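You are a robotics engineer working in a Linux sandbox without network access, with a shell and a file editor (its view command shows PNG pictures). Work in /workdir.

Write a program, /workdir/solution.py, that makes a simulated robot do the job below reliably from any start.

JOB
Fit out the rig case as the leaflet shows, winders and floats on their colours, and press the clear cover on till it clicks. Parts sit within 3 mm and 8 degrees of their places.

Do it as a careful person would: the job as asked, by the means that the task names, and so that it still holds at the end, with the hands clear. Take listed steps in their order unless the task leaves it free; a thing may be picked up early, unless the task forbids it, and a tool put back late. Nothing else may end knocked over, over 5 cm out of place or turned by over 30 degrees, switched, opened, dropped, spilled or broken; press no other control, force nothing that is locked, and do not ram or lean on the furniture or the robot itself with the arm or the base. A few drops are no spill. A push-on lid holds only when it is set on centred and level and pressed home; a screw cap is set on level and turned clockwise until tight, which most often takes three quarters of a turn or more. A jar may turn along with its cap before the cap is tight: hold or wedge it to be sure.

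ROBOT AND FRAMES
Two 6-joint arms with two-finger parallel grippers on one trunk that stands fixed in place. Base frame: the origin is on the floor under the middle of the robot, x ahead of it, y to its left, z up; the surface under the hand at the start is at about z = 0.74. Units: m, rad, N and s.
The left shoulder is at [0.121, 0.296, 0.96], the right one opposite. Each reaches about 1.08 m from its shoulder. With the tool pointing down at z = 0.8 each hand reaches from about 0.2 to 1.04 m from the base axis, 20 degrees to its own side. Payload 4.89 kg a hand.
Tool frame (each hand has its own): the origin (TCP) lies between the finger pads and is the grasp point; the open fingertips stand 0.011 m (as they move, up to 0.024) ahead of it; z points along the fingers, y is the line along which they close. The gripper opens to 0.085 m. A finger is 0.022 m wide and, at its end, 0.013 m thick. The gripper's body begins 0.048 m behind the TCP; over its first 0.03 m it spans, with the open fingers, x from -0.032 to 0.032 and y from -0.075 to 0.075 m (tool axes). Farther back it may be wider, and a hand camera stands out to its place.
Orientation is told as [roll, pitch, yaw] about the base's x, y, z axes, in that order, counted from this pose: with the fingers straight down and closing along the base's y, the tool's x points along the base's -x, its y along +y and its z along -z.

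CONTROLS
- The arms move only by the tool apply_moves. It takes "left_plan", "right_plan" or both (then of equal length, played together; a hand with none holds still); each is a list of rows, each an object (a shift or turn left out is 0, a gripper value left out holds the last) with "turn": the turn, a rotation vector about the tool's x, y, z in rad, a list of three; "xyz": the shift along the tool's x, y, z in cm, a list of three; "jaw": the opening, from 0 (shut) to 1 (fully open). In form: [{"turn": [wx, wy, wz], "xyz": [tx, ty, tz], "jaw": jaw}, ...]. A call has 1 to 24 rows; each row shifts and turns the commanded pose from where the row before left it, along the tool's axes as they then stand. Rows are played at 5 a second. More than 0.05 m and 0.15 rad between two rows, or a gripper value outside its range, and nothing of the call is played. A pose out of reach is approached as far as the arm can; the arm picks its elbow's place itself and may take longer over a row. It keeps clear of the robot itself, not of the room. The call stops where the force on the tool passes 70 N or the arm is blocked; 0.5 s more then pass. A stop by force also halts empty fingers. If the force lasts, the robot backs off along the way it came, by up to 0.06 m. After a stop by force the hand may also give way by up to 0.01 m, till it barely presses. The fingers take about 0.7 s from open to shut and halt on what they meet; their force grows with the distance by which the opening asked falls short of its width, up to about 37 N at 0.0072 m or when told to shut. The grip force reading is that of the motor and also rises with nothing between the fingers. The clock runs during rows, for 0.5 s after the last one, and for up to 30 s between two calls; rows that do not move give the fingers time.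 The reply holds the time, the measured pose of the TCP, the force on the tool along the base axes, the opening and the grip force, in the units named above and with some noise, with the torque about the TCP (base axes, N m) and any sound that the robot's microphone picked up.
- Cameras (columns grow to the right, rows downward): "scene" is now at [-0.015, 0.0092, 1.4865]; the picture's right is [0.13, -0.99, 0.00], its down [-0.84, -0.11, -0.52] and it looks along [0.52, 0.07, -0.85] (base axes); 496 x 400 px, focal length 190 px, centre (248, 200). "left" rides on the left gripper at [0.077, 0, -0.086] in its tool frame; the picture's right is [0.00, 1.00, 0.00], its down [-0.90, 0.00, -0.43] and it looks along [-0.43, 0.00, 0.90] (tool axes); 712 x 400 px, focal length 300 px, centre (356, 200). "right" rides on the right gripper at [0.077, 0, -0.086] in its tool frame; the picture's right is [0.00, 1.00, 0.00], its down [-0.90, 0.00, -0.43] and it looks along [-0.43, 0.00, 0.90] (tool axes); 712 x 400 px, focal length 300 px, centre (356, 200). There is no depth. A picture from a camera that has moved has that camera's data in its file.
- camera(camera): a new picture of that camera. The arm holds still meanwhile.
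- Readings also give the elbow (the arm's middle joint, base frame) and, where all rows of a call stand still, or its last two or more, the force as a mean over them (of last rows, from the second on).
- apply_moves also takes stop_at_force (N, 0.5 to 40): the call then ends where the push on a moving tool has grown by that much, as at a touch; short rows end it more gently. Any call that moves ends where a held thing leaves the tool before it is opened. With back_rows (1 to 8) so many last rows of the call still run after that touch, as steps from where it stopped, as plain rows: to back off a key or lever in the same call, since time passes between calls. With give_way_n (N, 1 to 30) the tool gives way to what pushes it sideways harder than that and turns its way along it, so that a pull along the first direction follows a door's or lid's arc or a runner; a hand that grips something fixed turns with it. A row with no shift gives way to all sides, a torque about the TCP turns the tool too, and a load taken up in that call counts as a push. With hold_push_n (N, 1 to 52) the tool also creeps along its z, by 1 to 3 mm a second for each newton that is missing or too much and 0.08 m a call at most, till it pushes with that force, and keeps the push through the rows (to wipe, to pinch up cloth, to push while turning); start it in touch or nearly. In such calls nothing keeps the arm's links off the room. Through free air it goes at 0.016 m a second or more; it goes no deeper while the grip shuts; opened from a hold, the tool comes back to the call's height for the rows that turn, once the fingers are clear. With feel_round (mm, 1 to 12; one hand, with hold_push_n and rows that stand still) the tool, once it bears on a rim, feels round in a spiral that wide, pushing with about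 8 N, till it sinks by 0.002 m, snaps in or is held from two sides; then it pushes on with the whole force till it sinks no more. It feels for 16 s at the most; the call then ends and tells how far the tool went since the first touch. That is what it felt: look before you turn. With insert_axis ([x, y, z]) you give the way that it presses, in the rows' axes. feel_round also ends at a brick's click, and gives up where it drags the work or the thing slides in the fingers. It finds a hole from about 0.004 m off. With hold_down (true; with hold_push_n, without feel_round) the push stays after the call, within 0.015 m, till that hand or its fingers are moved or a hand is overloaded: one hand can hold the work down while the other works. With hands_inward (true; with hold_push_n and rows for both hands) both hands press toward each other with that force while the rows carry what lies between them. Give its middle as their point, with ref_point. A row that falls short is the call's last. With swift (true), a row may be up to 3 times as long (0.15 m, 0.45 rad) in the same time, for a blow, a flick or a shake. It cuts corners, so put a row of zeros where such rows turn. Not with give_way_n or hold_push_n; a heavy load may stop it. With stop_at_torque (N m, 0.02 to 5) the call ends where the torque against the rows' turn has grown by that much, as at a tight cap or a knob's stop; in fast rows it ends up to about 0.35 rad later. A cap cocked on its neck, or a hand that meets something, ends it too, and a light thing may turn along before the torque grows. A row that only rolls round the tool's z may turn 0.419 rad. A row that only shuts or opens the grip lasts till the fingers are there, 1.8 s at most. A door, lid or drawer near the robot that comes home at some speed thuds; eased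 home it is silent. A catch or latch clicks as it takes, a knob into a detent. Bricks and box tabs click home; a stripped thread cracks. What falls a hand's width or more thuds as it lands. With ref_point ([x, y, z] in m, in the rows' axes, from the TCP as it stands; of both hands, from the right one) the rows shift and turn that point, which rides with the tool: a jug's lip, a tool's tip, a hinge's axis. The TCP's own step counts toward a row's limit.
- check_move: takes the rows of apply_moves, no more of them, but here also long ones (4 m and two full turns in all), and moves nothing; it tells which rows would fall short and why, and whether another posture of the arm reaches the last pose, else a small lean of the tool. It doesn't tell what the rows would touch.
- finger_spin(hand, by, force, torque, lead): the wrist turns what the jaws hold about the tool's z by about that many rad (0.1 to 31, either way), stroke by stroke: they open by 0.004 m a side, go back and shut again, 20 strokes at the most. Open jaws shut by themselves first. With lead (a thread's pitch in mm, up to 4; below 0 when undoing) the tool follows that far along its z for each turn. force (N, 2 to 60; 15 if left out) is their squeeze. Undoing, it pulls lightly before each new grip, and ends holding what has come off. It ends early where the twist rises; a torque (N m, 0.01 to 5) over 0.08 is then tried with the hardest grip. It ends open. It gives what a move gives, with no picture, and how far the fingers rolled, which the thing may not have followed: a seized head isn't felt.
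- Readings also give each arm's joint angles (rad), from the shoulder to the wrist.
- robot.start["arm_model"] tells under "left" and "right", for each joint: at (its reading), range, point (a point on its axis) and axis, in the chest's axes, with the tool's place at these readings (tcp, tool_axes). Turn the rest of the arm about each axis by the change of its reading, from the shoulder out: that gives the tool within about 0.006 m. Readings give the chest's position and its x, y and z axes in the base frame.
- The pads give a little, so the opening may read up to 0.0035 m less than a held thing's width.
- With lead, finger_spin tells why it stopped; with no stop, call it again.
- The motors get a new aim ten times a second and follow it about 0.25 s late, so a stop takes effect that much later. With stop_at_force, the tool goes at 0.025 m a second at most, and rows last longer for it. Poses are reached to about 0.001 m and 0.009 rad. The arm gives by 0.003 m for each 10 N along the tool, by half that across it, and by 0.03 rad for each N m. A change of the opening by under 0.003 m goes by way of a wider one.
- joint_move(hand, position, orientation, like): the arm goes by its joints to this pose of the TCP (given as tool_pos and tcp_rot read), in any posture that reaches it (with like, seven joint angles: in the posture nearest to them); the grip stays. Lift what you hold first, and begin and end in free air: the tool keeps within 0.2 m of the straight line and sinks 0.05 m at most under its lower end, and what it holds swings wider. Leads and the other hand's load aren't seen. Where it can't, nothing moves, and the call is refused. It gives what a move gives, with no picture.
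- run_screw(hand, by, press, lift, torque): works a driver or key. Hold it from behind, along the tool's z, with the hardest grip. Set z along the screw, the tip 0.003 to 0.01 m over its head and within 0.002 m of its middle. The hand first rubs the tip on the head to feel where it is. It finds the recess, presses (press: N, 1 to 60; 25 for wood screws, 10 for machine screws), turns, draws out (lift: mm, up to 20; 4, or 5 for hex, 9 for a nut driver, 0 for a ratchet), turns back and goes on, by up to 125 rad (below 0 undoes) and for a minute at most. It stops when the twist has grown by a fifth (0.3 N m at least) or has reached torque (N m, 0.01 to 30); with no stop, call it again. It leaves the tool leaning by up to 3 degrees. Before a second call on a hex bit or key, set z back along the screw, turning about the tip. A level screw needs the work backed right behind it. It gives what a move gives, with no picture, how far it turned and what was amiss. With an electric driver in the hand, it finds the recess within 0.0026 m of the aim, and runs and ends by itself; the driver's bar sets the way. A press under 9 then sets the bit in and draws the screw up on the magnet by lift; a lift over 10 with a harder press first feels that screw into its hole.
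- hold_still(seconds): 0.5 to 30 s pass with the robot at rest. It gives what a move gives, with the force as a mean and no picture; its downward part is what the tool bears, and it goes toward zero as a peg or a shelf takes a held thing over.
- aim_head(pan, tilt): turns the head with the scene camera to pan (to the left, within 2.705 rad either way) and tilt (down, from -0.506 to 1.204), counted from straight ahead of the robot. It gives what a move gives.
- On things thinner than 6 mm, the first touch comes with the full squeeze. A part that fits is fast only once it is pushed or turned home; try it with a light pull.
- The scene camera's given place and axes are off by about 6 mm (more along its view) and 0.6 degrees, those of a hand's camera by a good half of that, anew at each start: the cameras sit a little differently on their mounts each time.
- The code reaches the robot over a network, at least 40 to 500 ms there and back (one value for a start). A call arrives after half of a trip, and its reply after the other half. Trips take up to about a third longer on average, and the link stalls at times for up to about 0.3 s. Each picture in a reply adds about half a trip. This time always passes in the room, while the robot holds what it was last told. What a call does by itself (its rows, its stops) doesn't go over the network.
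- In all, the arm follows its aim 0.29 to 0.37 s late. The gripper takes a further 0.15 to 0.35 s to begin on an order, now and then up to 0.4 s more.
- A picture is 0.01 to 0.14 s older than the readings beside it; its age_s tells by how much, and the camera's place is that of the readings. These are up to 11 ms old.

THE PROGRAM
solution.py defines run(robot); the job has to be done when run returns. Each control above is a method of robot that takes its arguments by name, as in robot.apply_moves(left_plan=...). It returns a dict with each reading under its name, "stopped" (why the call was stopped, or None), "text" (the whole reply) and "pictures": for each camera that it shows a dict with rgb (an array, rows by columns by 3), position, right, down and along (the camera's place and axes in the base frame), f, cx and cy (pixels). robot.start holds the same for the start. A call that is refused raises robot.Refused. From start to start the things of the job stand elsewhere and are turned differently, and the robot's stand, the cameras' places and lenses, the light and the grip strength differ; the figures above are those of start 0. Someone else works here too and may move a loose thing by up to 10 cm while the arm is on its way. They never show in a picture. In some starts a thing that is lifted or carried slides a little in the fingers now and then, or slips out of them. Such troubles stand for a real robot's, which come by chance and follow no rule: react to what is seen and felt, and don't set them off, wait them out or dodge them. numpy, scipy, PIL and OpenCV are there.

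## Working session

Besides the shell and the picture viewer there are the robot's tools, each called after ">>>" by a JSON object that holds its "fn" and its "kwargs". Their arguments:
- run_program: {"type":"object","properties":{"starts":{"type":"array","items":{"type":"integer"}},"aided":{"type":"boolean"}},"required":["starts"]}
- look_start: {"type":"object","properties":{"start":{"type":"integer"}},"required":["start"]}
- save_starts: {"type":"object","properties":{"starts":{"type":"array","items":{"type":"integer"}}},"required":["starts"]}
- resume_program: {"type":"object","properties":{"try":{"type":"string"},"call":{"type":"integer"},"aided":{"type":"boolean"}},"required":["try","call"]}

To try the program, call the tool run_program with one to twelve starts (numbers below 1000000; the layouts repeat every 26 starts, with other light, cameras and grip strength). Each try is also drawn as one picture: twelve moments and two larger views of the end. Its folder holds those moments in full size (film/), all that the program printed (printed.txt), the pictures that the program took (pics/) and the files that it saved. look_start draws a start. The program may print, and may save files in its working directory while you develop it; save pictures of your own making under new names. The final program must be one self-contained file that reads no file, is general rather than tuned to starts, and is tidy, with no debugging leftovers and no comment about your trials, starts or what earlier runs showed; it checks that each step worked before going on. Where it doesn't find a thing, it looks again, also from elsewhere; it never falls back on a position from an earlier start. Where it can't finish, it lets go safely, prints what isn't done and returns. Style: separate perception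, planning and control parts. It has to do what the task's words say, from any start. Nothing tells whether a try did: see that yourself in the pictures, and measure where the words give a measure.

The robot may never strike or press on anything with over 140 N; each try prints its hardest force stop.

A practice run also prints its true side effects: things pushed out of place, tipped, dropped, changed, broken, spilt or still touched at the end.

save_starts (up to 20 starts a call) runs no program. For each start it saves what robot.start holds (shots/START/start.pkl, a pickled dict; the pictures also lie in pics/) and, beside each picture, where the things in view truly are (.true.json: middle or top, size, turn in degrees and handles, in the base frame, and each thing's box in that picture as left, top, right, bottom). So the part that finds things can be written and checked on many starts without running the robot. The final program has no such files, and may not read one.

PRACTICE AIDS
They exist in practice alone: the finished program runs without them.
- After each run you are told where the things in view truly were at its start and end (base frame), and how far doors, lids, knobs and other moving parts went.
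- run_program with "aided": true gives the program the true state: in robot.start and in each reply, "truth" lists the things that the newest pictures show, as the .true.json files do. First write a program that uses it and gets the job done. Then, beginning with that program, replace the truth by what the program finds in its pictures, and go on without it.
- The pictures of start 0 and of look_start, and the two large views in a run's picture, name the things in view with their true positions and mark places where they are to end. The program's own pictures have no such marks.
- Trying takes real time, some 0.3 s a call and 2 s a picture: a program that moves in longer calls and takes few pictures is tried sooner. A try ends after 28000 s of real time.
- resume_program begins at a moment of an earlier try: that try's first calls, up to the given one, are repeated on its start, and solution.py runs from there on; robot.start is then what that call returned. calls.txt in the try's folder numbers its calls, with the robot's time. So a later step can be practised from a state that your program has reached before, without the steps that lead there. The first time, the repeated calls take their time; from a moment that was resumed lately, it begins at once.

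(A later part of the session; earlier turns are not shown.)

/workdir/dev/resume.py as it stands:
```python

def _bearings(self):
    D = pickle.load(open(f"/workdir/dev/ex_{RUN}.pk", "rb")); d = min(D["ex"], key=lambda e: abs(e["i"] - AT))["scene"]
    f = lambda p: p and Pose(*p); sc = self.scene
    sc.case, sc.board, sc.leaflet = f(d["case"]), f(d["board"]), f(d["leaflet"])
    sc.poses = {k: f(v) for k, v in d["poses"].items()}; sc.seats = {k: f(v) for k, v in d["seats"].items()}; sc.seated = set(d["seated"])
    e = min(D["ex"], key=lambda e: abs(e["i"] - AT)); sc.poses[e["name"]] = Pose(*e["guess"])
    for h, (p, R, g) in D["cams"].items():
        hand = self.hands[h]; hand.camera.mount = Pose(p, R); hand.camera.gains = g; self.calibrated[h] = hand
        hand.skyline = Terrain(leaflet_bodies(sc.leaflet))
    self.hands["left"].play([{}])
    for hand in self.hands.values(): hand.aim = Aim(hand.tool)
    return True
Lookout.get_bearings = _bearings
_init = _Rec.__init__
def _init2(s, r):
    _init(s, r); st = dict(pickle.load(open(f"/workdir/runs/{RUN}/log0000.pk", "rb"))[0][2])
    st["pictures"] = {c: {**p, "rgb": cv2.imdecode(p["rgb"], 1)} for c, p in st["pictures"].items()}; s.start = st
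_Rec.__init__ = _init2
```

View /workdir/v/a.png

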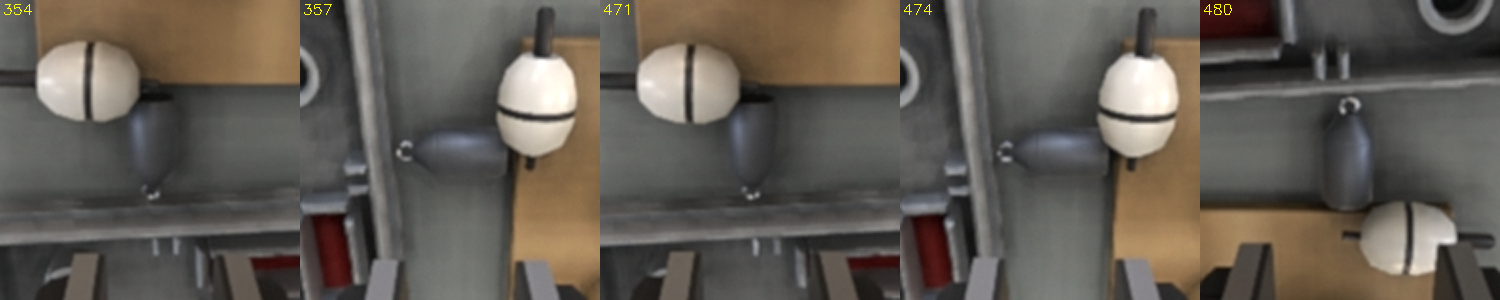

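```bash
cd /workdir && ls && wc -l src/*.py && cat build.sh && cat dev/ed.py
```

```text
build.sh
dev
pics
runs
shots
solution.py
src
start0
tab.py
v
    94 src/a_geometry.py
    72 src/b1_models.py
    81 src/b2_shapes.py
    49 src/b3_places.py
   186 src/c1_camera.py
   119 src/c2_case.py
   189 src/c3_things.py
   334 src/c4_scene.py
    93 src/d_kinematics.py
    90 src/e1_terrain.py
   304 src/e2_grasps.py
   251 src/f_hand.py
   228 src/g_lookout.py
   377 src/h_job.py
  2467 total
#!/bin/bash
cd /workdir
if [ "$1" = final ]; then cat src/*.py | grep -v '#DBG' > solution.py
elif [ "$1" = faults ]; then (cat src/*.py dev/wrap.py; echo "$2"; cat dev/faults.py) > solution.py
elif [ "$1" = resume ]; then (cat src/*.py dev/wrap.py; echo "RUN=\"$2\"; AT=$3"; cat dev/resume.py) > solution.py
else cat src/*.py dev/wrap.py > solution.py; fi
python3 -c "compile(open('solution.py').read(),'s','exec')"; wc -l solution.py
def sub(f,a,b,cnt=1):
    f='/workdir/src/'+f if not f.startswith(('dev','/')) else f
    s=open(f).read(); assert a in s,(f,a[:60]); open(f,'w').write(s.replace(a,b,cnt))
def between(f,a,b,new):
    f='/workdir/src/'+f
    s=open(f).read(); i=s.index(a); j=s.index(b,i) if b else len(s); open(f,'w').write(s[:i]+new+s[j:])
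```

```bash
cd /workdir && cat src/c4_scene.py
```

```text
# ---------------------------------------------------------------- perception: the scene

WORK_AREA = np.array([[0.14, -0.6], [0.95, 0.6]])

# The scores at which a thing counts as found in a survey, as seen in its seat, and as fitted beyond doubt.
FOUND = {"winder": 0.55, "tub": 0.53, "float": 0.41, "sinker": 0.43, "divider": 0.4, "cover": 0.35}
SEEN = {"winder": 0.4, "tub": 0.35, "float": 0.3, "divider": 0.3, "cover": 0.4}
GOOD = {"winder": 0.7, "tub": 0.65, "float": 0.6, "sinker": 0.55}


def attitudes(shape, tilts, spacing):
    """Axes of a round thing, tilted by each of these degrees and to all sides, about this far (rad) apart."""
    found = []
    for tilt in np.radians([tilt for tilt in tilts if tilt <= 90 or shape.kind != "winder"]):
        span = np.pi if shape.kind == "winder" and tilt > 1.5 else 2 * np.pi
        found += lying(max(1, round(span * np.sin(tilt) / spacing)), span, tilt)
    return found


def lying(count, span, tilt=np.pi / 2):
    return [yawed(yaw) @ turn([0, tilt, 0]) for yaw in np.arange(count) * span / count]


def find_board(views):
    """The board that has the long divider in its holder."""
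    sights = [(view, view.clear) for view in views]
    fits = []
    for rough in spot_oblongs(views, ("wood",), *WORK_AREA, BOARD_TOP, BOARD.size[:2], 0.03, 0.005):
        _, pose = fit_shape(sights, BOARD, Pose([*rough.p[:2], TABLE], rough.R), RESTING, (12,) + FAR)
        for board in (pose, pose @ Pose(R=yawed(np.pi))):
            held = [sweep(sights, SHAPES[name], [board @ Pose(place)], shift_grid(0.01))[0][0]
                    for name, place in HOLDERS.items()]
            fits.append((np.mean(held), board))
    score, board = best_of(fits)
    return board if score > 0.2 else None


def find_leaflet(views, board):
    """The middle of the foot of the leaflet that leans behind the board, x running along it."""
    step = 4 * MM
    cells = floor_grid((-0.3, 0.14), (0.65, 0.55), 0, step)
    grid = board.outward(cells)
    white = sum(view.at(view.paint("white") * view.clear, grid) for view in views)
    table = sum(view.at(view.paint("table") * view.clear, grid) for view in views)
    paper = cv2.morphologyEx((white > table + 0.3).astype(np.float32), cv2.MORPH_CLOSE, np.ones((5, 5)))
    bare = (table > white + 0.3).astype(np.float32)
    half = int(LEAFLET_WIDTH / 2 / step) + 12
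    own = floor_grid([-half] * 2, [half + 1] * 2, 0, 1) * step
    fits = []
    for yaw in np.radians(np.arange(-20, 21, 1)):
        x, y, _ = np.moveaxis(own @ yawed(yaw), -1, 0)
        sheet = (np.abs(x) < LEAFLET_WIDTH / 2) & (y > 0) & (y < 0.03)
        border = (np.abs(x) < LEAFLET_WIDTH / 2 + 0.03) & (np.abs(y) < 0.03) & ~sheet
        template = (sheet / sheet.sum() - border / border.sum()).astype(np.float32)
        scores = cv2.filter2D(paper - bare, -1, template, borderType=cv2.BORDER_CONSTANT)
        _, score, _, (column, row) = cv2.minMaxLoc(scores)
        fits.append((score, board @ Pose(cells[row, column], yawed(yaw))))
    score, leaflet = best_of(fits)
    return leaflet if score > 0.5 else None


class Scene:
    """What is known of the table: the case, the board, the leaflet and the loose things."""

    def __init__(self):
        self.case = self.board = self.leaflet = None
        self.poses, self.seats, self.seated, self.felt = {}, {}, set(), set()
        self.doubted = []

    def move_case(self, case):
        """Give the case a new pose, and with it the things that sit in it."""
        self.case = case
        self.poses.update({name: case @ self.seats[name] for name in self.seated})

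    def relabel(self, name, other, pose):
        """What was taken for one thing is the other; so the first may be where the other was thought to be."""
        self.poses.pop(name, None)
        if other in self.poses and np.linalg.norm(self.poses[other].p - pose.p) > 0.015:
            self.poses[name] = self.poses[other]
        self.poses[other] = pose

    def doubt(self, name):
        """The grey walls of the case can pass for a sinker: set such a sighting aside. True if it was one."""
        suspect = name in SINKERS and name in self.poses and self.in_case(self.poses[name].p)
        if suspect:
            self.doubted.append(self.poses[name].p)
        return suspect

    def bodies(self, without=()):
        """The convex pieces of the known things."""
        return [pose.outward(points) for name, pose in self.poses.items() if name not in without
                for points, _ in SHAPES[name].pieces]

    def sights(self, views, point, without=()):
        """The nearest views that show this point, each with a mask of what doesn't hide it."""
        showing = [view for view in views if view.at(view.clear, point + 0.015 * circle(8)).mean() > 0.3]
        bodies = [body for body in self.bodies(without) if np.linalg.norm(body.mean(0) - point) < 0.15]
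        sights = []
        for view in sorted(showing, key=lambda view: np.linalg.norm(view.pose.p - point))[:4]:
            eye = view.pose.p
            nearer = [body for body in bodies
                      if np.linalg.norm(body - eye, axis=1).min() < np.linalg.norm(point - eye)]
            sights.append((view, view.clear * (1 - view.covered(nearer, 1))))
        return sights

    def off_board(self, points):
        """How far points lie outside of the board's edge, seen from above."""
        return (np.abs(self.board.inward(points))[..., :2] - BOARD.size[:2] / 2).max(-1)

    def on_brink(self, name):
        """Whether this is a winder that stands on the board's very edge, where the least jog topples it."""
        pose = self.poses.get(name)
        return bool(pose and SHAPES[name].kind == "winder" and abs(pose.axis[2]) < 0.2
                    and pose.p[2] > TABLE + 0.03 and abs(self.off_board(pose.p)) < 6.5 * MM)

    def inland(self, points):
        """How far points lie within the span of board, case, cover and leaflet, which is surely over the table."""
        known = [self.board.outward(BOARD.points), self.case.outward(CASE_BLOCK)]
        known += [self.poses["cover"].outward(COVER_BLOCK)] if "cover" in self.poses else []
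        known += [self.leaflet.outward(block(LEAFLET_WIDTH / MM, 0, 0, 0))] if self.leaflet else []
        hull = cv2.convexHull(np.vstack(known)[:, :2].astype(np.float32))
        return np.array([cv2.pointPolygonTest(hull, (float(x), float(y)), True) for x, y, _ in points])

    def supports(self, point):
        """Heights of the surfaces that a thing near this point may rest on."""
        beyond = self.off_board(point)
        return ([TABLE] * bool(beyond > -0.015 and not self.in_case(point, -0.015))
                + [TABLE + CASE_FLOOR * MM] * self.in_case(point, 0.015) + [BOARD_TOP] * bool(beyond < 0.015))

    def plausible(self, shape, pose):
        """Whether a thing at this pose neither sinks into the table, board or case nor floats over them."""
        points = pose.outward(shape.points)
        beyond = self.off_board(points)
        if (points[:, 2] < np.where(beyond < -3 * MM, BOARD_TOP, TABLE) - 4 * MM).any():
            return False
        if self.in_case(pose.p, 0.012):
            core = np.vstack([pose.p + share * (points - pose.p) for share in (0.25, 0.5, 0.75)])
            return not (shape.round and in_walls(self.case.inward(core)))
        return self.off_board(pose.p) < 2 * MM or points[:, 2].min() < TABLE + 5 * MM

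    def taken(self, point, without=()):
        """Whether this point lies within a known thing or the leaflet, or where a sighting was in doubt."""
        if any(np.linalg.norm(point - other) < 0.01 for other in self.doubted):
            return True
        if self.leaflet is not None:
            x, y, _ = self.leaflet.inward(point)
            if abs(x) < LEAFLET_WIDTH / 2 + 0.01 and y > 0:
                return True
        return any((np.abs(pose.inward(point)) < SHAPES[name].size / 2 + MM).all()
                   for name, pose in self.poses.items() if name not in without)

    def on_table(self, views, point):
        """Whether the point is in the case or has table or board round it."""
        ring = np.array([*point[:2], TABLE]) + 0.035 * circle(24)
        return self.in_case(point) or presence(views, ("table", "wood"), ring).mean() > 0.25

    def in_case(self, point, margin=0.0):
        return bool((np.abs(self.case.inward(point)[:2]) < np.array(RIM[:2]) * MM + margin).all())

    def fit_round(self, name, sights, point, closely=False):
        """The best fit of a round part near this point: standing, lying or leaning."""
        shape = SHAPES[name]

        def swept(attitudes, heights, shifts):
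            guesses = [Pose([*point[:2], height + shape.depth(axes)], axes) for axes in attitudes for height in heights]
            return [fit for fit in ranked(sweep(sights, shape, guesses, shifts)) if self.plausible(shape, fit[1])]

        def best_fit(starts, stiffness, reaches):
            fits = [fit_shape(sights, shape, pose, stiffness, reaches) for _, pose in starts]
            return best_of(rate(sights, shape, fit) for fit in fits if self.plausible(shape, fit[1]))

        starts = swept(attitudes(shape, (0, 90), 0.4), self.supports(point), shift_grid(0.028 if closely else 0.018))[:4]
        if best_of(starts)[0] < 0.12:
            return 0.0, None
        if closely:
            point = starts[0][1].p
            starts = swept(attitudes(shape, (0, 90), 0.13), self.supports(point), shift_grid(0.012))[:4]
        resting = best_fit(starts, RESTING, NEAR)
        if resting[0] < GOOD[shape.kind] and (closely or shape.kind in ("winder", "tub")):
            tilts = range(15, 180, 15) if closely else (25, 55)
            lifts = np.arange(0, 0.05 if self.in_case(point, 0.012) else 0.02, 0.002)
            starts += swept(attitudes(shape, tilts, 0.27 if closely else 0.6), self.supports(point)[:1],
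                            shift_grid(0.015, lifts))[:5]
        free = best_fit(starts, LOOSE, FAR[2:] + (1.2,))
        doubt = {"winder": 0.0, "tub": 0.02}.get(shape.kind, 0.05)
        return free if free[0] > resting[0] + doubt else resting

    def search_round(self, views, name, low, high, without):
        """Fits of a round part within the bounds."""
        shape = SHAPES[name]
        radius = {"winder": 0.016, "tub": 0.018, "float": 0.011, "sinker": 0.008}[shape.kind]
        height = TABLE + {"tub": 0.038, "float": 0.034}.get(shape.kind, 0.022)
        paints = ("dull",) if shape.kind == "sinker" else shape.pieces[0][1][:1]
        low = max(low[0], STAND_EDGES[1, 0] + 7 * MM), low[1]
        points = [point for point in patches(views, paints, low, high, height, radius)
                  if not self.in_case(point, -0.003) and not self.taken(point, without) and self.on_table(views, point)]
        sighted = [(self.sights(views, point, without), point) for point in points[:12 if radius < 0.015 else 3]]
        return [self.fit_round(name, sights, point) for sights, point in sighted if sights]

    def search_case(self, views, name):
        """Fits of a round part that has fallen into the case."""
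        points = self.case.outward(floor_grid((-0.096, -0.048), (0.1, 0.05), 0.022, 0.048).reshape(-1, 3))
        sighted = [(self.sights(views, point, [name]), point) for point in points]
        fits = [self.fit_round(name, sights, point, closely=True) for sights, point in sighted if sights]
        if name in SINKERS and self.shows_seated(name, views):
            fits.append((1.0, self.seat(name)))
        return [(score, pose, name) for score, pose in fits if pose is not None and not self.taken(pose.p, [name])]

    def search_upright(self, views, name, low, high):
        """Fits of a divider or the cover within the bounds."""
        shape = SHAPES[name]
        corners, paints = shape.pieces[0]
        fits = []
        for height in ([TABLE, TABLE + 0.02] if shape.kind == "cover" else [BOARD_TOP]):
            top = height + shape.size[2]
            for rough in spot_oblongs(views, paints[:1], low, high, top, np.ptp(corners, axis=0)[:2], 0.012, 0.002):
                guess = rough.shifted(-shape.size[2] / 2 * UP)
                score, pose = self.refit(name, views, guess, LENGTHWISE, LOOSE)
                fits += [self.refit(name, views, guess), (score - 0.08, pose)]
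        return fits

    def search_fallen(self, views, name, low, high):
        """Fits of a divider that lies or leans within the bounds."""
        shape, fits = SHAPES[name], []
        angles = np.arange(-2, 3) * 0.011 / shape.reach
        for rough in spot_oblongs(views, ("white",), low, high, TABLE + 0.02, (shape.size[0], 0.03), 0.012, 0.003):
            sights = self.sights(views, rough.p, [name])
            if not sights or self.taken(rough.p, [name]):
                continue

            def fitted(attitudes, heights, lifts, stiffness, count):
                guesses = [Pose([*rough.p[:2], height + shape.depth(axes)], axes) for axes in attitudes for height in heights]
                starts = [fit for fit in ranked(sweep(sights, shape, guesses, shift_grid(0.02, lifts)))
                          if self.plausible(shape, fit[1])]
                return best_of(fit_shape(sights, shape, pose, stiffness, LENGTHWISE) for _, pose in starts[:count])

            rolled = lambda yaw, pitch, roll: yawed(rough.yaw + yaw) @ turn([0, pitch, 0]) @ turn([roll, 0, 0])
            flat = fitted([rolled(yaw, 0, np.pi / 2) for yaw in angles], (TABLE, BOARD_TOP), (0.0,), RESTING, 3)
            leaning = itertools.starmap(rolled, itertools.product(angles[1:-1], angles, np.arange(12) * np.pi / 12))
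            score, pose = fitted(leaning, (TABLE,), np.arange(0, 0.04, 0.003), LOOSE, 5)
            fits += [flat, (score - 0.06, pose)]
        return fits

    def search(self, views, names, low, high):
        """Fits (score, pose, name) of these things within the bounds."""
        def fits_of(name):
            if SHAPES[name].round:
                return self.search_round(views, name, low, high, names)
            fits = self.search_upright(views, name, low, high)
            return fits if name == "cover" else fits + self.search_fallen(views, name, low, high)

        return [(score, pose, name) for name in names if views for score, pose in fits_of(name) if pose is not None]

    def sights_of(self, name, views, pose):
        return self.sights(views, pose.outward(SHAPES[name].pieces[0][0].mean(0)), [name])

    def refit(self, name, views, guess, reaches=FAR[1:], stiffness=None, floor=0.0):
        """The fit of a thing near its guessed pose."""
        shape, sights = SHAPES[name], self.sights_of(name, views, guess)
        if stiffness is None:
            stiffness = {"winder": LOOSE, "tub": LOOSE, "divider": LEVEL}.get(shape.kind, RESTING)
        fit = fit_shape(sights, shape, guess, stiffness, reaches, floor=floor)
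        return rate(sights, shape, fit) if shape.round and sights else fit

    def fit_closely(self, name, views, guess):
        """The best fit of a thing that close views show near this pose."""
        sights = self.sights_of(name, views, guess)
        if not sights:
            return 0.0, None
        fits = [self.refit(name, views, guess)]
        if SHAPES[name].round:
            fits.append(self.fit_round(name, sights, guess.p, closely=True))
        elif name == "cover" or fits[0][0] < 0.75 or abs(guess.axis[2]) < 0.99:
            fits += [fit[:2] for fit in self.search(views, [name], *around(guess.p, 0.03))]
        fits = [fit for fit in fits if fit[1] is not None and not self.taken(fit[1].p, [name])]
        if name in SINKERS:
            eyes = [all(shows_eye(view, SHAPES[name], pose) for view, _ in sights) for _, pose in fits]
            fits = [(score + 0.08 * eye, pose) for (score, pose), eye in zip(fits, eyes) if eye or not self.in_case(pose.p)]
            if np.linalg.norm(guess.p - self.seat(name).p) < 0.03 and self.shows_seated(name, views):
                fits.append((0.6, self.seat(name)))
        return best_of(fits)

    def seat(self, name):
        return self.case @ self.seats[name]

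    def drop_point(self, name):
        """Where the fingers leave a thing: in its seat, or as little over it as they can."""
        return self.seat(name).shifted(SHORT_FALL.get(name, 0) * UP)

    def at_seat(self, name, pose):
        """Whether a thing at this pose sits in its place."""
        seat, shape = self.seat(name), SHAPES[name]
        offset, lean = pose.p - seat.p, angle_between(pose.axis, seat.axis)
        if shape.kind in ("winder", "divider"):
            lean = min(lean, np.pi - lean)
        return bool(np.hypot(*offset[:2]) < 2.8 * MM and abs(offset[2]) < 3.5 * MM and lean < np.radians(8))

    def shows_seated(self, name, views):
        """Whether the views show the thing in its place. An empty cup has a sinker's outline, but no eye."""
        if name in SINKERS:
            print("   eye", name, [bool(shows_eye_over_cup(view, SHAPES[name], self.seat(name))) for view in views])  #DBG
            return 2 * sum(shows_eye_over_cup(view, SHAPES[name], self.seat(name)) for view in views) >= len(views)
        score, pose = self.refit(name, views, self.seat(name), NEAR, RESTING, floor=TABLE + RIM[2] * MM)
        note("seated?", name, score, pose)  #DBG
        return score > SEEN[SHAPES[name].kind] and self.at_seat(name, pose)

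    def refresh(self, views, point, without):
        """Refine the poses of the loose things near a point."""
        for name, guess in self.poses.items():
            if name != without and name not in self.seated and np.linalg.norm(guess.p - point) < 0.1:
                score, pose = self.refit(name, views, guess)
                if score > 0.6:
                    self.poses[name] = pose

    def track_board(self, views):
        """Update the pose of the board, which is loose, and of the things on it."""
        bodies = self.bodies() + [self.case.outward(CASE_BLOCK)]
        sights = [(view, view.clear * (1 - view.covered(bodies, 2))) for view in views]
        score, board = fit_shape(sights, BOARD, self.board, RESTING, (14,) + FAR)
        if score > 0.6 and np.abs(board.outward(BOARD.points) - self.board.outward(BOARD.points)).max() > 3 * MM:
            print("   board moved", (board.p - self.board.p) * 1000)  #DBG
            motion = board @ self.board.inverse()
            self.poses.update({name: motion @ pose for name, pose in self.poses.items() if self.off_board(pose.p) < 0})
            self.board = board

    def assign(self, names, fits):
        """Give each of these things its best fit that no better one claims; the rest are unknown."""
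        for name in names:
            self.poses.pop(name, None)
        for score, pose, name in ranked(fits):
            if name not in self.poses and score > FOUND[SHAPES[name].kind] and not self.taken(pose.p):
                self.poses[name] = pose
```

```bash
cd /workdir && cat src/h_job.py
```

```text
# ---------------------------------------------------------------- control: carrying one thing

FEELING_ROUND = np.vstack([np.zeros((1, 3)), 1.2 * circle(4), 2.3 * circle(8)[[1, 5, 3, 7, 0, 4, 2, 6]]]) * MM


def held_in(tool, thing, grip):
    """The thing's pose in the tool's frame once the fingers have shut on it, which centres it between them."""
    held = tool.inverse() @ thing
    held.p[1] = grip.tool.inverse().p[1]
    return held


class Carry:
    """Carries out a planned transfer of one thing."""

    def __init__(self, lookout, name, transfer):
        self.lookout, self.scene, self.name, self.shape = lookout, lookout.scene, name, SHAPES[name]
        self.transfer, self.hand = transfer, lookout.hands[transfer.hand]
        self.held = transfer.grip.tool.inverse()
        self.bottomed = False

    def take(self):
        """Grip the thing and lift it."""
        scene, hand, name, stance = self.scene, self.hand, self.name, self.transfer.take
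        if not hand.travel(stance.tool):
            raise Setback("there is no way to it")
        score, pose = scene.refit(name, [hand.look()], scene.poses[name], NEAR)
        note("confirm", name, score, pose)  #DBG
        if score < 0.55 * SURE[self.shape.kind]:
            raise Setback("it isn't where it was")
        free = hand.descend(stance.tool.shifted(0.024 * UP), 4, 4 * MM)
        if free:
            hand.line_up(stance.tool, 0.8 * MM)
            free = hand.lower(stance.tool.p[2], 3, 2 * MM)
        if not free and hand.tool.p[2] > stance.tool.p[2] + 2 * MM:
            print("   touched", (hand.tool.p - stance.tool.p) * 1000)  #DBG
            raise Obstruction("the fingers touched something on the way down", hand.name, stance.tool)
        if self.transfer.grip.feel:
            self.feel_down()
        hand.set_opening(0)
        self.held = held_in(hand.tool, stance.thing, self.transfer.grip)
        print("   width", hand.opening, self.transfer.grip.width, hand.read("gripper_force"))  #DBG
        self.check_width()
        note("gripped", name, 0, hand.tool @ self.held)  #DBG
        hand.load, hand.load_width = self.held.outward(bulk(name)), self.transfer.grip.width
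        hand.rise()

    def feel_down(self):
        """Touch what the thing lies on, and rise by as much as the fingertips advance when they shut."""
        hand, stance, grip = self.hand, self.transfer.take, self.transfer.grip
        advance = fingertip_lead(grip.width) - fingertip_lead(stance.opening)
        free = hand.lower(stance.tool.p[2] - grip.feel - advance, 2.5, 0.8 * MM)
        print("   felt", free, (hand.tool.p - stance.tool.p) * 1000, advance * 1000, hand.read("force"))  #DBG
        hand.lift(np.clip(stance.tool.p[2] - 1.5 * MM - hand.tool.p[2], 0, advance - 0.3 * MM))

    def drag(self):
        """Press the shut fingertips on the thing and draw it along."""
        hand, start, end = self.hand, self.transfer.take.tool, self.transfer.leave.tool
        if not hand.travel(start):
            raise Setback("there is no way to it")
        if hand.descend(start.shifted(0.012 * UP), 4, 4 * MM):
            hand.line_up(start, 0.8 * MM)
            if not hand.lower(start.p[2] - 4 * MM, 2, MM):
                print("   drag", (hand.tool.p - start.p) * 1000, (end.p - start.p) * 1000)  #DBG
                hand.wipe(end.p - start.p, 3)
                print("   dragged", (hand.tool.p - start.p) * 1000, hand.read("force"))  #DBG
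                self.scene.poses[self.name] = self.scene.poses[self.name].shifted(0.7 * (end.p - start.p))
        hand.rise()

    def pass_on(self):
        """Hand the thing over to the other hand, and have that bring it into its place."""
        giver, give, transfer = self.hand, self.transfer.leave, self.transfer.follows
        taker, take = self.lookout.hands[transfer.hand], transfer.take
        taker.set_opening(take.opening)
        if not giver.travel(give.thing @ self.held.inverse()):
            raise Setback("there is no way to the other hand", giver.name, give.tool)
        pose = giver.tool @ self.held @ give.thing.inverse() @ take.thing
        goal = pose @ transfer.grip.tool
        if not taker.travel(goal.shifted(-0.05 * goal.axis)):
            raise Setback("the other hand can't get to it", taker.name, take.tool)
        note("meeting", self.name, 0, pose); taker.look()  #DBG
        try:
            taker.shift(taker.tool.step_to(goal.shifted(-0.03 * goal.axis)))
            if not taker.move(straight(taker.aim.pose, goal.p - taker.tool.p, 4 * MM), 1, stop_at_force=4):
                raise Setback("the other hand touched it too soon")
            held = held_in(taker.tool, pose, transfer.grip)
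            taker.set_opening(0)
            print("   handover", taker.opening, taker.read("force"), giver.read("force"))  #DBG
            if abs(taker.opening - transfer.grip.width) > 2 * MM:
                raise Setback("the other hand didn't get hold of it")
        except Setback:
            taker.back_off(take.opening)
            raise
        self.transfer, self.hand, self.held = transfer, taker, held
        taker.load, taker.load_width = held.outward(bulk(self.name)), transfer.grip.width
        giver.back_off(give.opening)
        self.lookout.use(taker)
        self.insert()

    def check_width(self):
        """Make sure that the fingers have the right thing; the sinkers are told apart by their width."""
        scene, width = self.scene, self.hand.opening
        if self.name in SINKERS and self.transfer.grip.width == self.shape.size[0]:
            for other in set(SINKERS) - scene.seated:
                if abs(width - SHAPES[other].size[0]) < MM:
                    scene.felt.add(other)
                    scene.relabel(self.name, other, scene.poses[self.name])
        if abs(width - self.transfer.grip.width) > (4 if self.transfer.grip.feel else 2) * MM:
            self.hand.let_go(self.transfer.take.opening)
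            scene.doubt(self.name)
            raise Setback("the grip had the wrong width", self.hand.name, self.transfer.take.tool)

    def leave(self, stance):
        self.scene.poses[self.name] = self.hand.tool @ self.held
        self.hand.let_go(stance.opening)

    def set_down(self):
        """Leave the thing on a free spot."""
        hand, stance = self.hand, self.transfer.leave
        goal = stance.thing @ self.held.inverse()
        if not hand.travel(goal):
            raise Setback("there is no way to the free spot")
        free = hand.descend(goal.shifted(-1.5 * MM * UP), 2, 0.8 * MM)
        print("   set down", free, (hand.tool.p - goal.p) * 1000)  #DBG
        if hand.tool.p[2] > goal.p[2] + 0.022:
            raise Obstruction("the spot for it isn't free", hand.name, stance.tool)
        self.leave(stance)

    def put_back(self):
        """Leave the thing where it was taken, or else right below the hand."""
        hand, stance = self.lookout.use(self.hand), self.transfer.home
        goal = stance.thing @ self.held.inverse()
        if hand.travel(goal):
            self.thread(goal, 0.018, np.eye(3))
        else:
            hand.lower(TABLE, 3, 2 * MM)
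        self.leave(stance)

    def thread(self, goal, depth, axes, beyond=3 * MM):
        """Lower the thing into a holder this deep; where it lands on the rim, feel round for the way in."""
        hand, stops, offsets = self.hand, [], list(FEELING_ROUND @ axes.T)
        while offsets and len(stops) < 18:
            target = goal.shifted(offsets[0])
            hand.line_up(target)
            free = hand.lower(goal.p[2] - beyond, 5, 1.2 * MM)
            miss = hand.tool.p - target.p
            print("   thread", free, offsets[0] * 1000, miss * 1000, hand.read("force"))  #DBG
            stops.append(miss[2])
            repeats = 5 if self.shape.kind == "divider" else 2
            slid = len(stops) >= repeats and np.ptp(stops[-repeats:]) < MM and miss[2] < depth - 3 * MM
            if free or slid or miss[2] < 2.8 * MM:
                self.bottomed = free or miss[2] < 2.8 * MM
                return True
            if np.hypot(*miss[:2]) < 0.7 * MM or len(stops) > 2:
                offsets.pop(0)
            hand.lift(2.5 * MM)
        return False

    def insert(self):
        """Bring the thing into its place in the case, and leave it there."""
        scene, hand, name, stance = self.scene, self.hand, self.name, self.transfer.leave
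        place, fall = scene.case.inverse() @ stance.thing, SHORT_FALL.get(name, 0)
        depth = SEAT_DEPTH[self.shape.kind] - fall
        aside = [0, -3 * MM * (name == "short divider"), depth + 5 * MM]
        goal = lambda shift=0: scene.case @ place.shifted(shift) @ self.held.inverse()
        for _ in range(3):
            if not hand.travel(goal()):
                raise Setback("there is no way to the case")
            if self.case_stays():
                if not hand.descend(goal(aside), 4, 3 * MM):
                    hand.lift(3 * MM)
                if self.case_stays():
                    break
        else:
            raise Setback("the case doesn't stay put")
        if not self.thread(goal(), depth, scene.case.R, 0 if fall else 3 * MM):
            raise Setback("it doesn't go into its place")
        if name == "cover":
            self.press_home(goal())
        self.leave(stance)

    def case_stays(self):
        """Look at the case, which is loose; False if it has been moved."""
        pose, before = self.hand.tool @ self.held, self.scene.case.outward(CASE_BLOCK)
        note("held", self.name, 0, pose)  #DBG
        self.lookout.track_case(self.hand.look(), [pose.outward(points) for points, _ in self.shape.pieces])
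        return np.abs(self.scene.case.outward(CASE_BLOCK) - before).max() < 6 * MM

    def press_home(self, goal):
        hand = self.hand
        for force in (32, 40):
            hand.lower(goal.p[2] - 0.015, force, MM)
            print("   pressed", force, (hand.tool.p - goal.p) * 1000, hand.sounds[-3:])  #DBG
            if any("snap" in sound or "click" in sound for sound in hand.sounds[-4:]):
                return
        raise NoClick("it doesn't click")


# ---------------------------------------------------------------- control: the job

class Job:
    def __init__(self, robot):
        readings = dict(robot.start)
        self.hands = {name: Hand(robot, name, readings) for name in HANDS}
        self.lookout = Lookout(self.hands)
        self.scene = self.lookout.scene
        self.shunned = []

    def planner(self, name, without=()):
        planner = Planner({hand.name: hand.arm for hand in self.lookout.ready_hands()}, self.scene, name, without)
        planner.refused += self.shunned
        return planner

    def checked(self, planner, plan):
        """The first transfer of this planning function that the robot itself finds within reach, or None."""
        for _ in range(14):
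            transfer = plan()
            if transfer is None:
                break
            hand = self.lookout.use(self.hands[transfer.hand])
            hand.set_opening(transfer.take.opening)
            short = [stance.tool for stance in (transfer.take, transfer.leave) if not hand.can_reach(stance.tool)]
            print("   plan", transfer.hand, round(transfer.cost, 1), transfer.grip.cost, "refused", len(short))  #DBG
            if not short:
                return transfer
            planner.refused += [(hand.name, tool) for tool in short]
        return None

    def carry_out(self, name, transfer, ending):
        """Take the thing and end with this step. After a setback the hand is left empty and clear."""
        carry = Carry(self.lookout, name, transfer)
        try:
            try:
                carry.take()
                ending(carry)
            except Setback:
                if carry.hand.holding:
                    carry.put_back()
                raise
        finally:
            hand = carry.hand
            if hand.load_width:
                note("lost", name, 0, hand.tool)  #DBG
                pose = hand.tool @ carry.held
                self.scene.poses[name] = Pose([*pose.p[:2], TABLE + 0.02], pose.R)
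                hand.let_go(hand.opening + 0.008)
        return carry

    def set_aside(self, planner, shunned=None):
        """Move the planner's thing to a free spot, away from the shunned point; False if there is no way."""
        scene, name = self.scene, planner.name
        transfer = self.checked(planner, lambda: planner.stopover(scene.poses[name], scene.drop_point(name), shunned))
        if transfer is not None:
            self.carry_out(name, transfer, Carry.set_down)
        return transfer is not None

    def drag_clear(self, planner):
        """Draw the planner's thing off what hems it in; False if there is no way."""
        name = planner.name
        transfer = self.checked(planner, lambda: planner.drag(self.scene.poses[name]))
        if transfer is not None:
            Carry(self.lookout, name, transfer).drag()
        return transfer is not None

    def make_room(self, name):
        """Move a loose neighbour away that keeps the fingers from this thing; False if there is none."""
        scene, start = self.scene, self.scene.poses[name]
        gaps = {other: np.linalg.norm(pose.p - start.p) for other, pose in scene.poses.items()
                if other != name and other not in scene.seated and SHAPES[other].round}
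        for other in sorted(gaps, key=gaps.get):
            if (gaps[other] < 0.08 + SHAPES[name].reach and self.planner(name, [other]).can_take(start)
                    and self.lookout.locate(other) and self.set_aside(self.planner(other), start.p)):
                return True
        return False

    def advance(self, name):
        """Bring a thing that has just been seen one step nearer to its place; False if there is no way."""
        scene, planner = self.scene, self.planner(name)
        start, seat = scene.poses[name], scene.drop_point(name)
        transfer = self.checked(planner, lambda: planner.transfer(start, [seat]))
        if transfer is None and name in HOLDERS:
            transfer = self.checked(planner, lambda: planner.handover(start, seat))
        if transfer is not None:
            carry = self.carry_out(name, transfer, Carry.pass_on if transfer.follows else Carry.insert)
            self.check_seats([name], [carry.hand.look()], wary=not carry.bottomed)
            return True
        return SHAPES[name].round and self.set_aside(planner) or self.make_room(name) or self.drag_clear(planner)

    def check_seats(self, names, views, wary=False):
        """Count as seated those of these things that the views, or else a closer look, find in their places."""
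        scene = self.scene
        self.lookout.track_case(views[-1])
        for name in names:
            scene.seated.add(name)
            scene.move_case(scene.case)
            doubtful = wary or not scene.shows_seated(name, views)
            if doubtful and self.lookout.locate(name) and not scene.at_seat(name, scene.poses[name]):
                print(f"{name}: it isn't in its place")
                scene.seated.remove(name)
            scene.move_case(scene.case)

    def fit_part(self, name):
        """Go on with one thing till it sits in its place or nothing more can be done about it."""
        scene = self.scene
        self.shunned, scene.doubted = [], []
        for _ in range(10):
            try:
                if name in scene.seated:
                    return
                if not self.lookout.locate(name):
                    print(f"{name}: it can't be found")
                    return
                if name != "cover" and scene.at_seat(name, scene.poses[name]):
                    scene.seated.add(name)
                elif not self.advance(name):
                    print(f"{name}: the fingers can't get at it")
                    if not (self.shunned or scene.doubt(name)):
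                        return
                    self.shunned = []
            except Setback as setback:
                print(f"{name}: {setback}")
                if isinstance(setback, NoClick):
                    return
                if setback.tool is not None:
                    self.shunned.append((setback.hand, setback.tool))
                if isinstance(setback, Obstruction):
                    point = setback.tool.p
                    self.lookout.find_loose(self.lookout.survey(point, 0.14), point, 0.14)
                    self.lookout.locate("cover")

    def secure(self, name):
        """Stand a thing that is about to topple off the board on a safe spot, before the board gets jogged."""
        try:
            if self.scene.on_brink(name) and self.lookout.locate(name) and self.scene.on_brink(name):
                self.set_aside(self.planner(name))
        except Setback as setback:
            print(f"{name}: {setback}")

    def do(self):
        scene, parts = self.scene, [name for name in SHAPES if name != "cover"]
        if not self.lookout.get_bearings():
            return
        for name, pose in self.scene.poses.items(): note("survey", name, 0, pose)  #DBG
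        for name in parts:
            self.secure(name)
        for _ in range(3):
            for name in parts:
                self.fit_part(name)
            views = self.lookout.case_views(self.lookout.ready_hands()[0], CALIBRATION_VIEWS[::2])
            if views:
                self.check_seats([name for name in parts if name in scene.seated], views)
            if scene.seated.issuperset(parts):
                self.fit_part("cover")
            if "cover" in scene.seated:
                return

    def withdraw(self):
        """Set down what a hand may still hold, and bring the hands out of the way."""
        for hand in self.hands.values():
            if hand.holding:
                hand.lower(TABLE, 3, 2 * MM)
                hand.let_go(hand.opening + 0.008)
        self.lookout.hand.park()


def run(robot):
    job = Job(robot)
    for step in (job.do, job.withdraw):
        try:
            step()
        except Exception as trouble:
            print("CRASH " + traceback.format_exc()[-1500:])  #DBG
            print(f"Gave up: {trouble}")
    undone = [name for name in SHAPES if name not in job.scene.seated]
    print("Not in place: " + ", ".join(undone) if undone else "The rig case is fitted out and closed.")
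```

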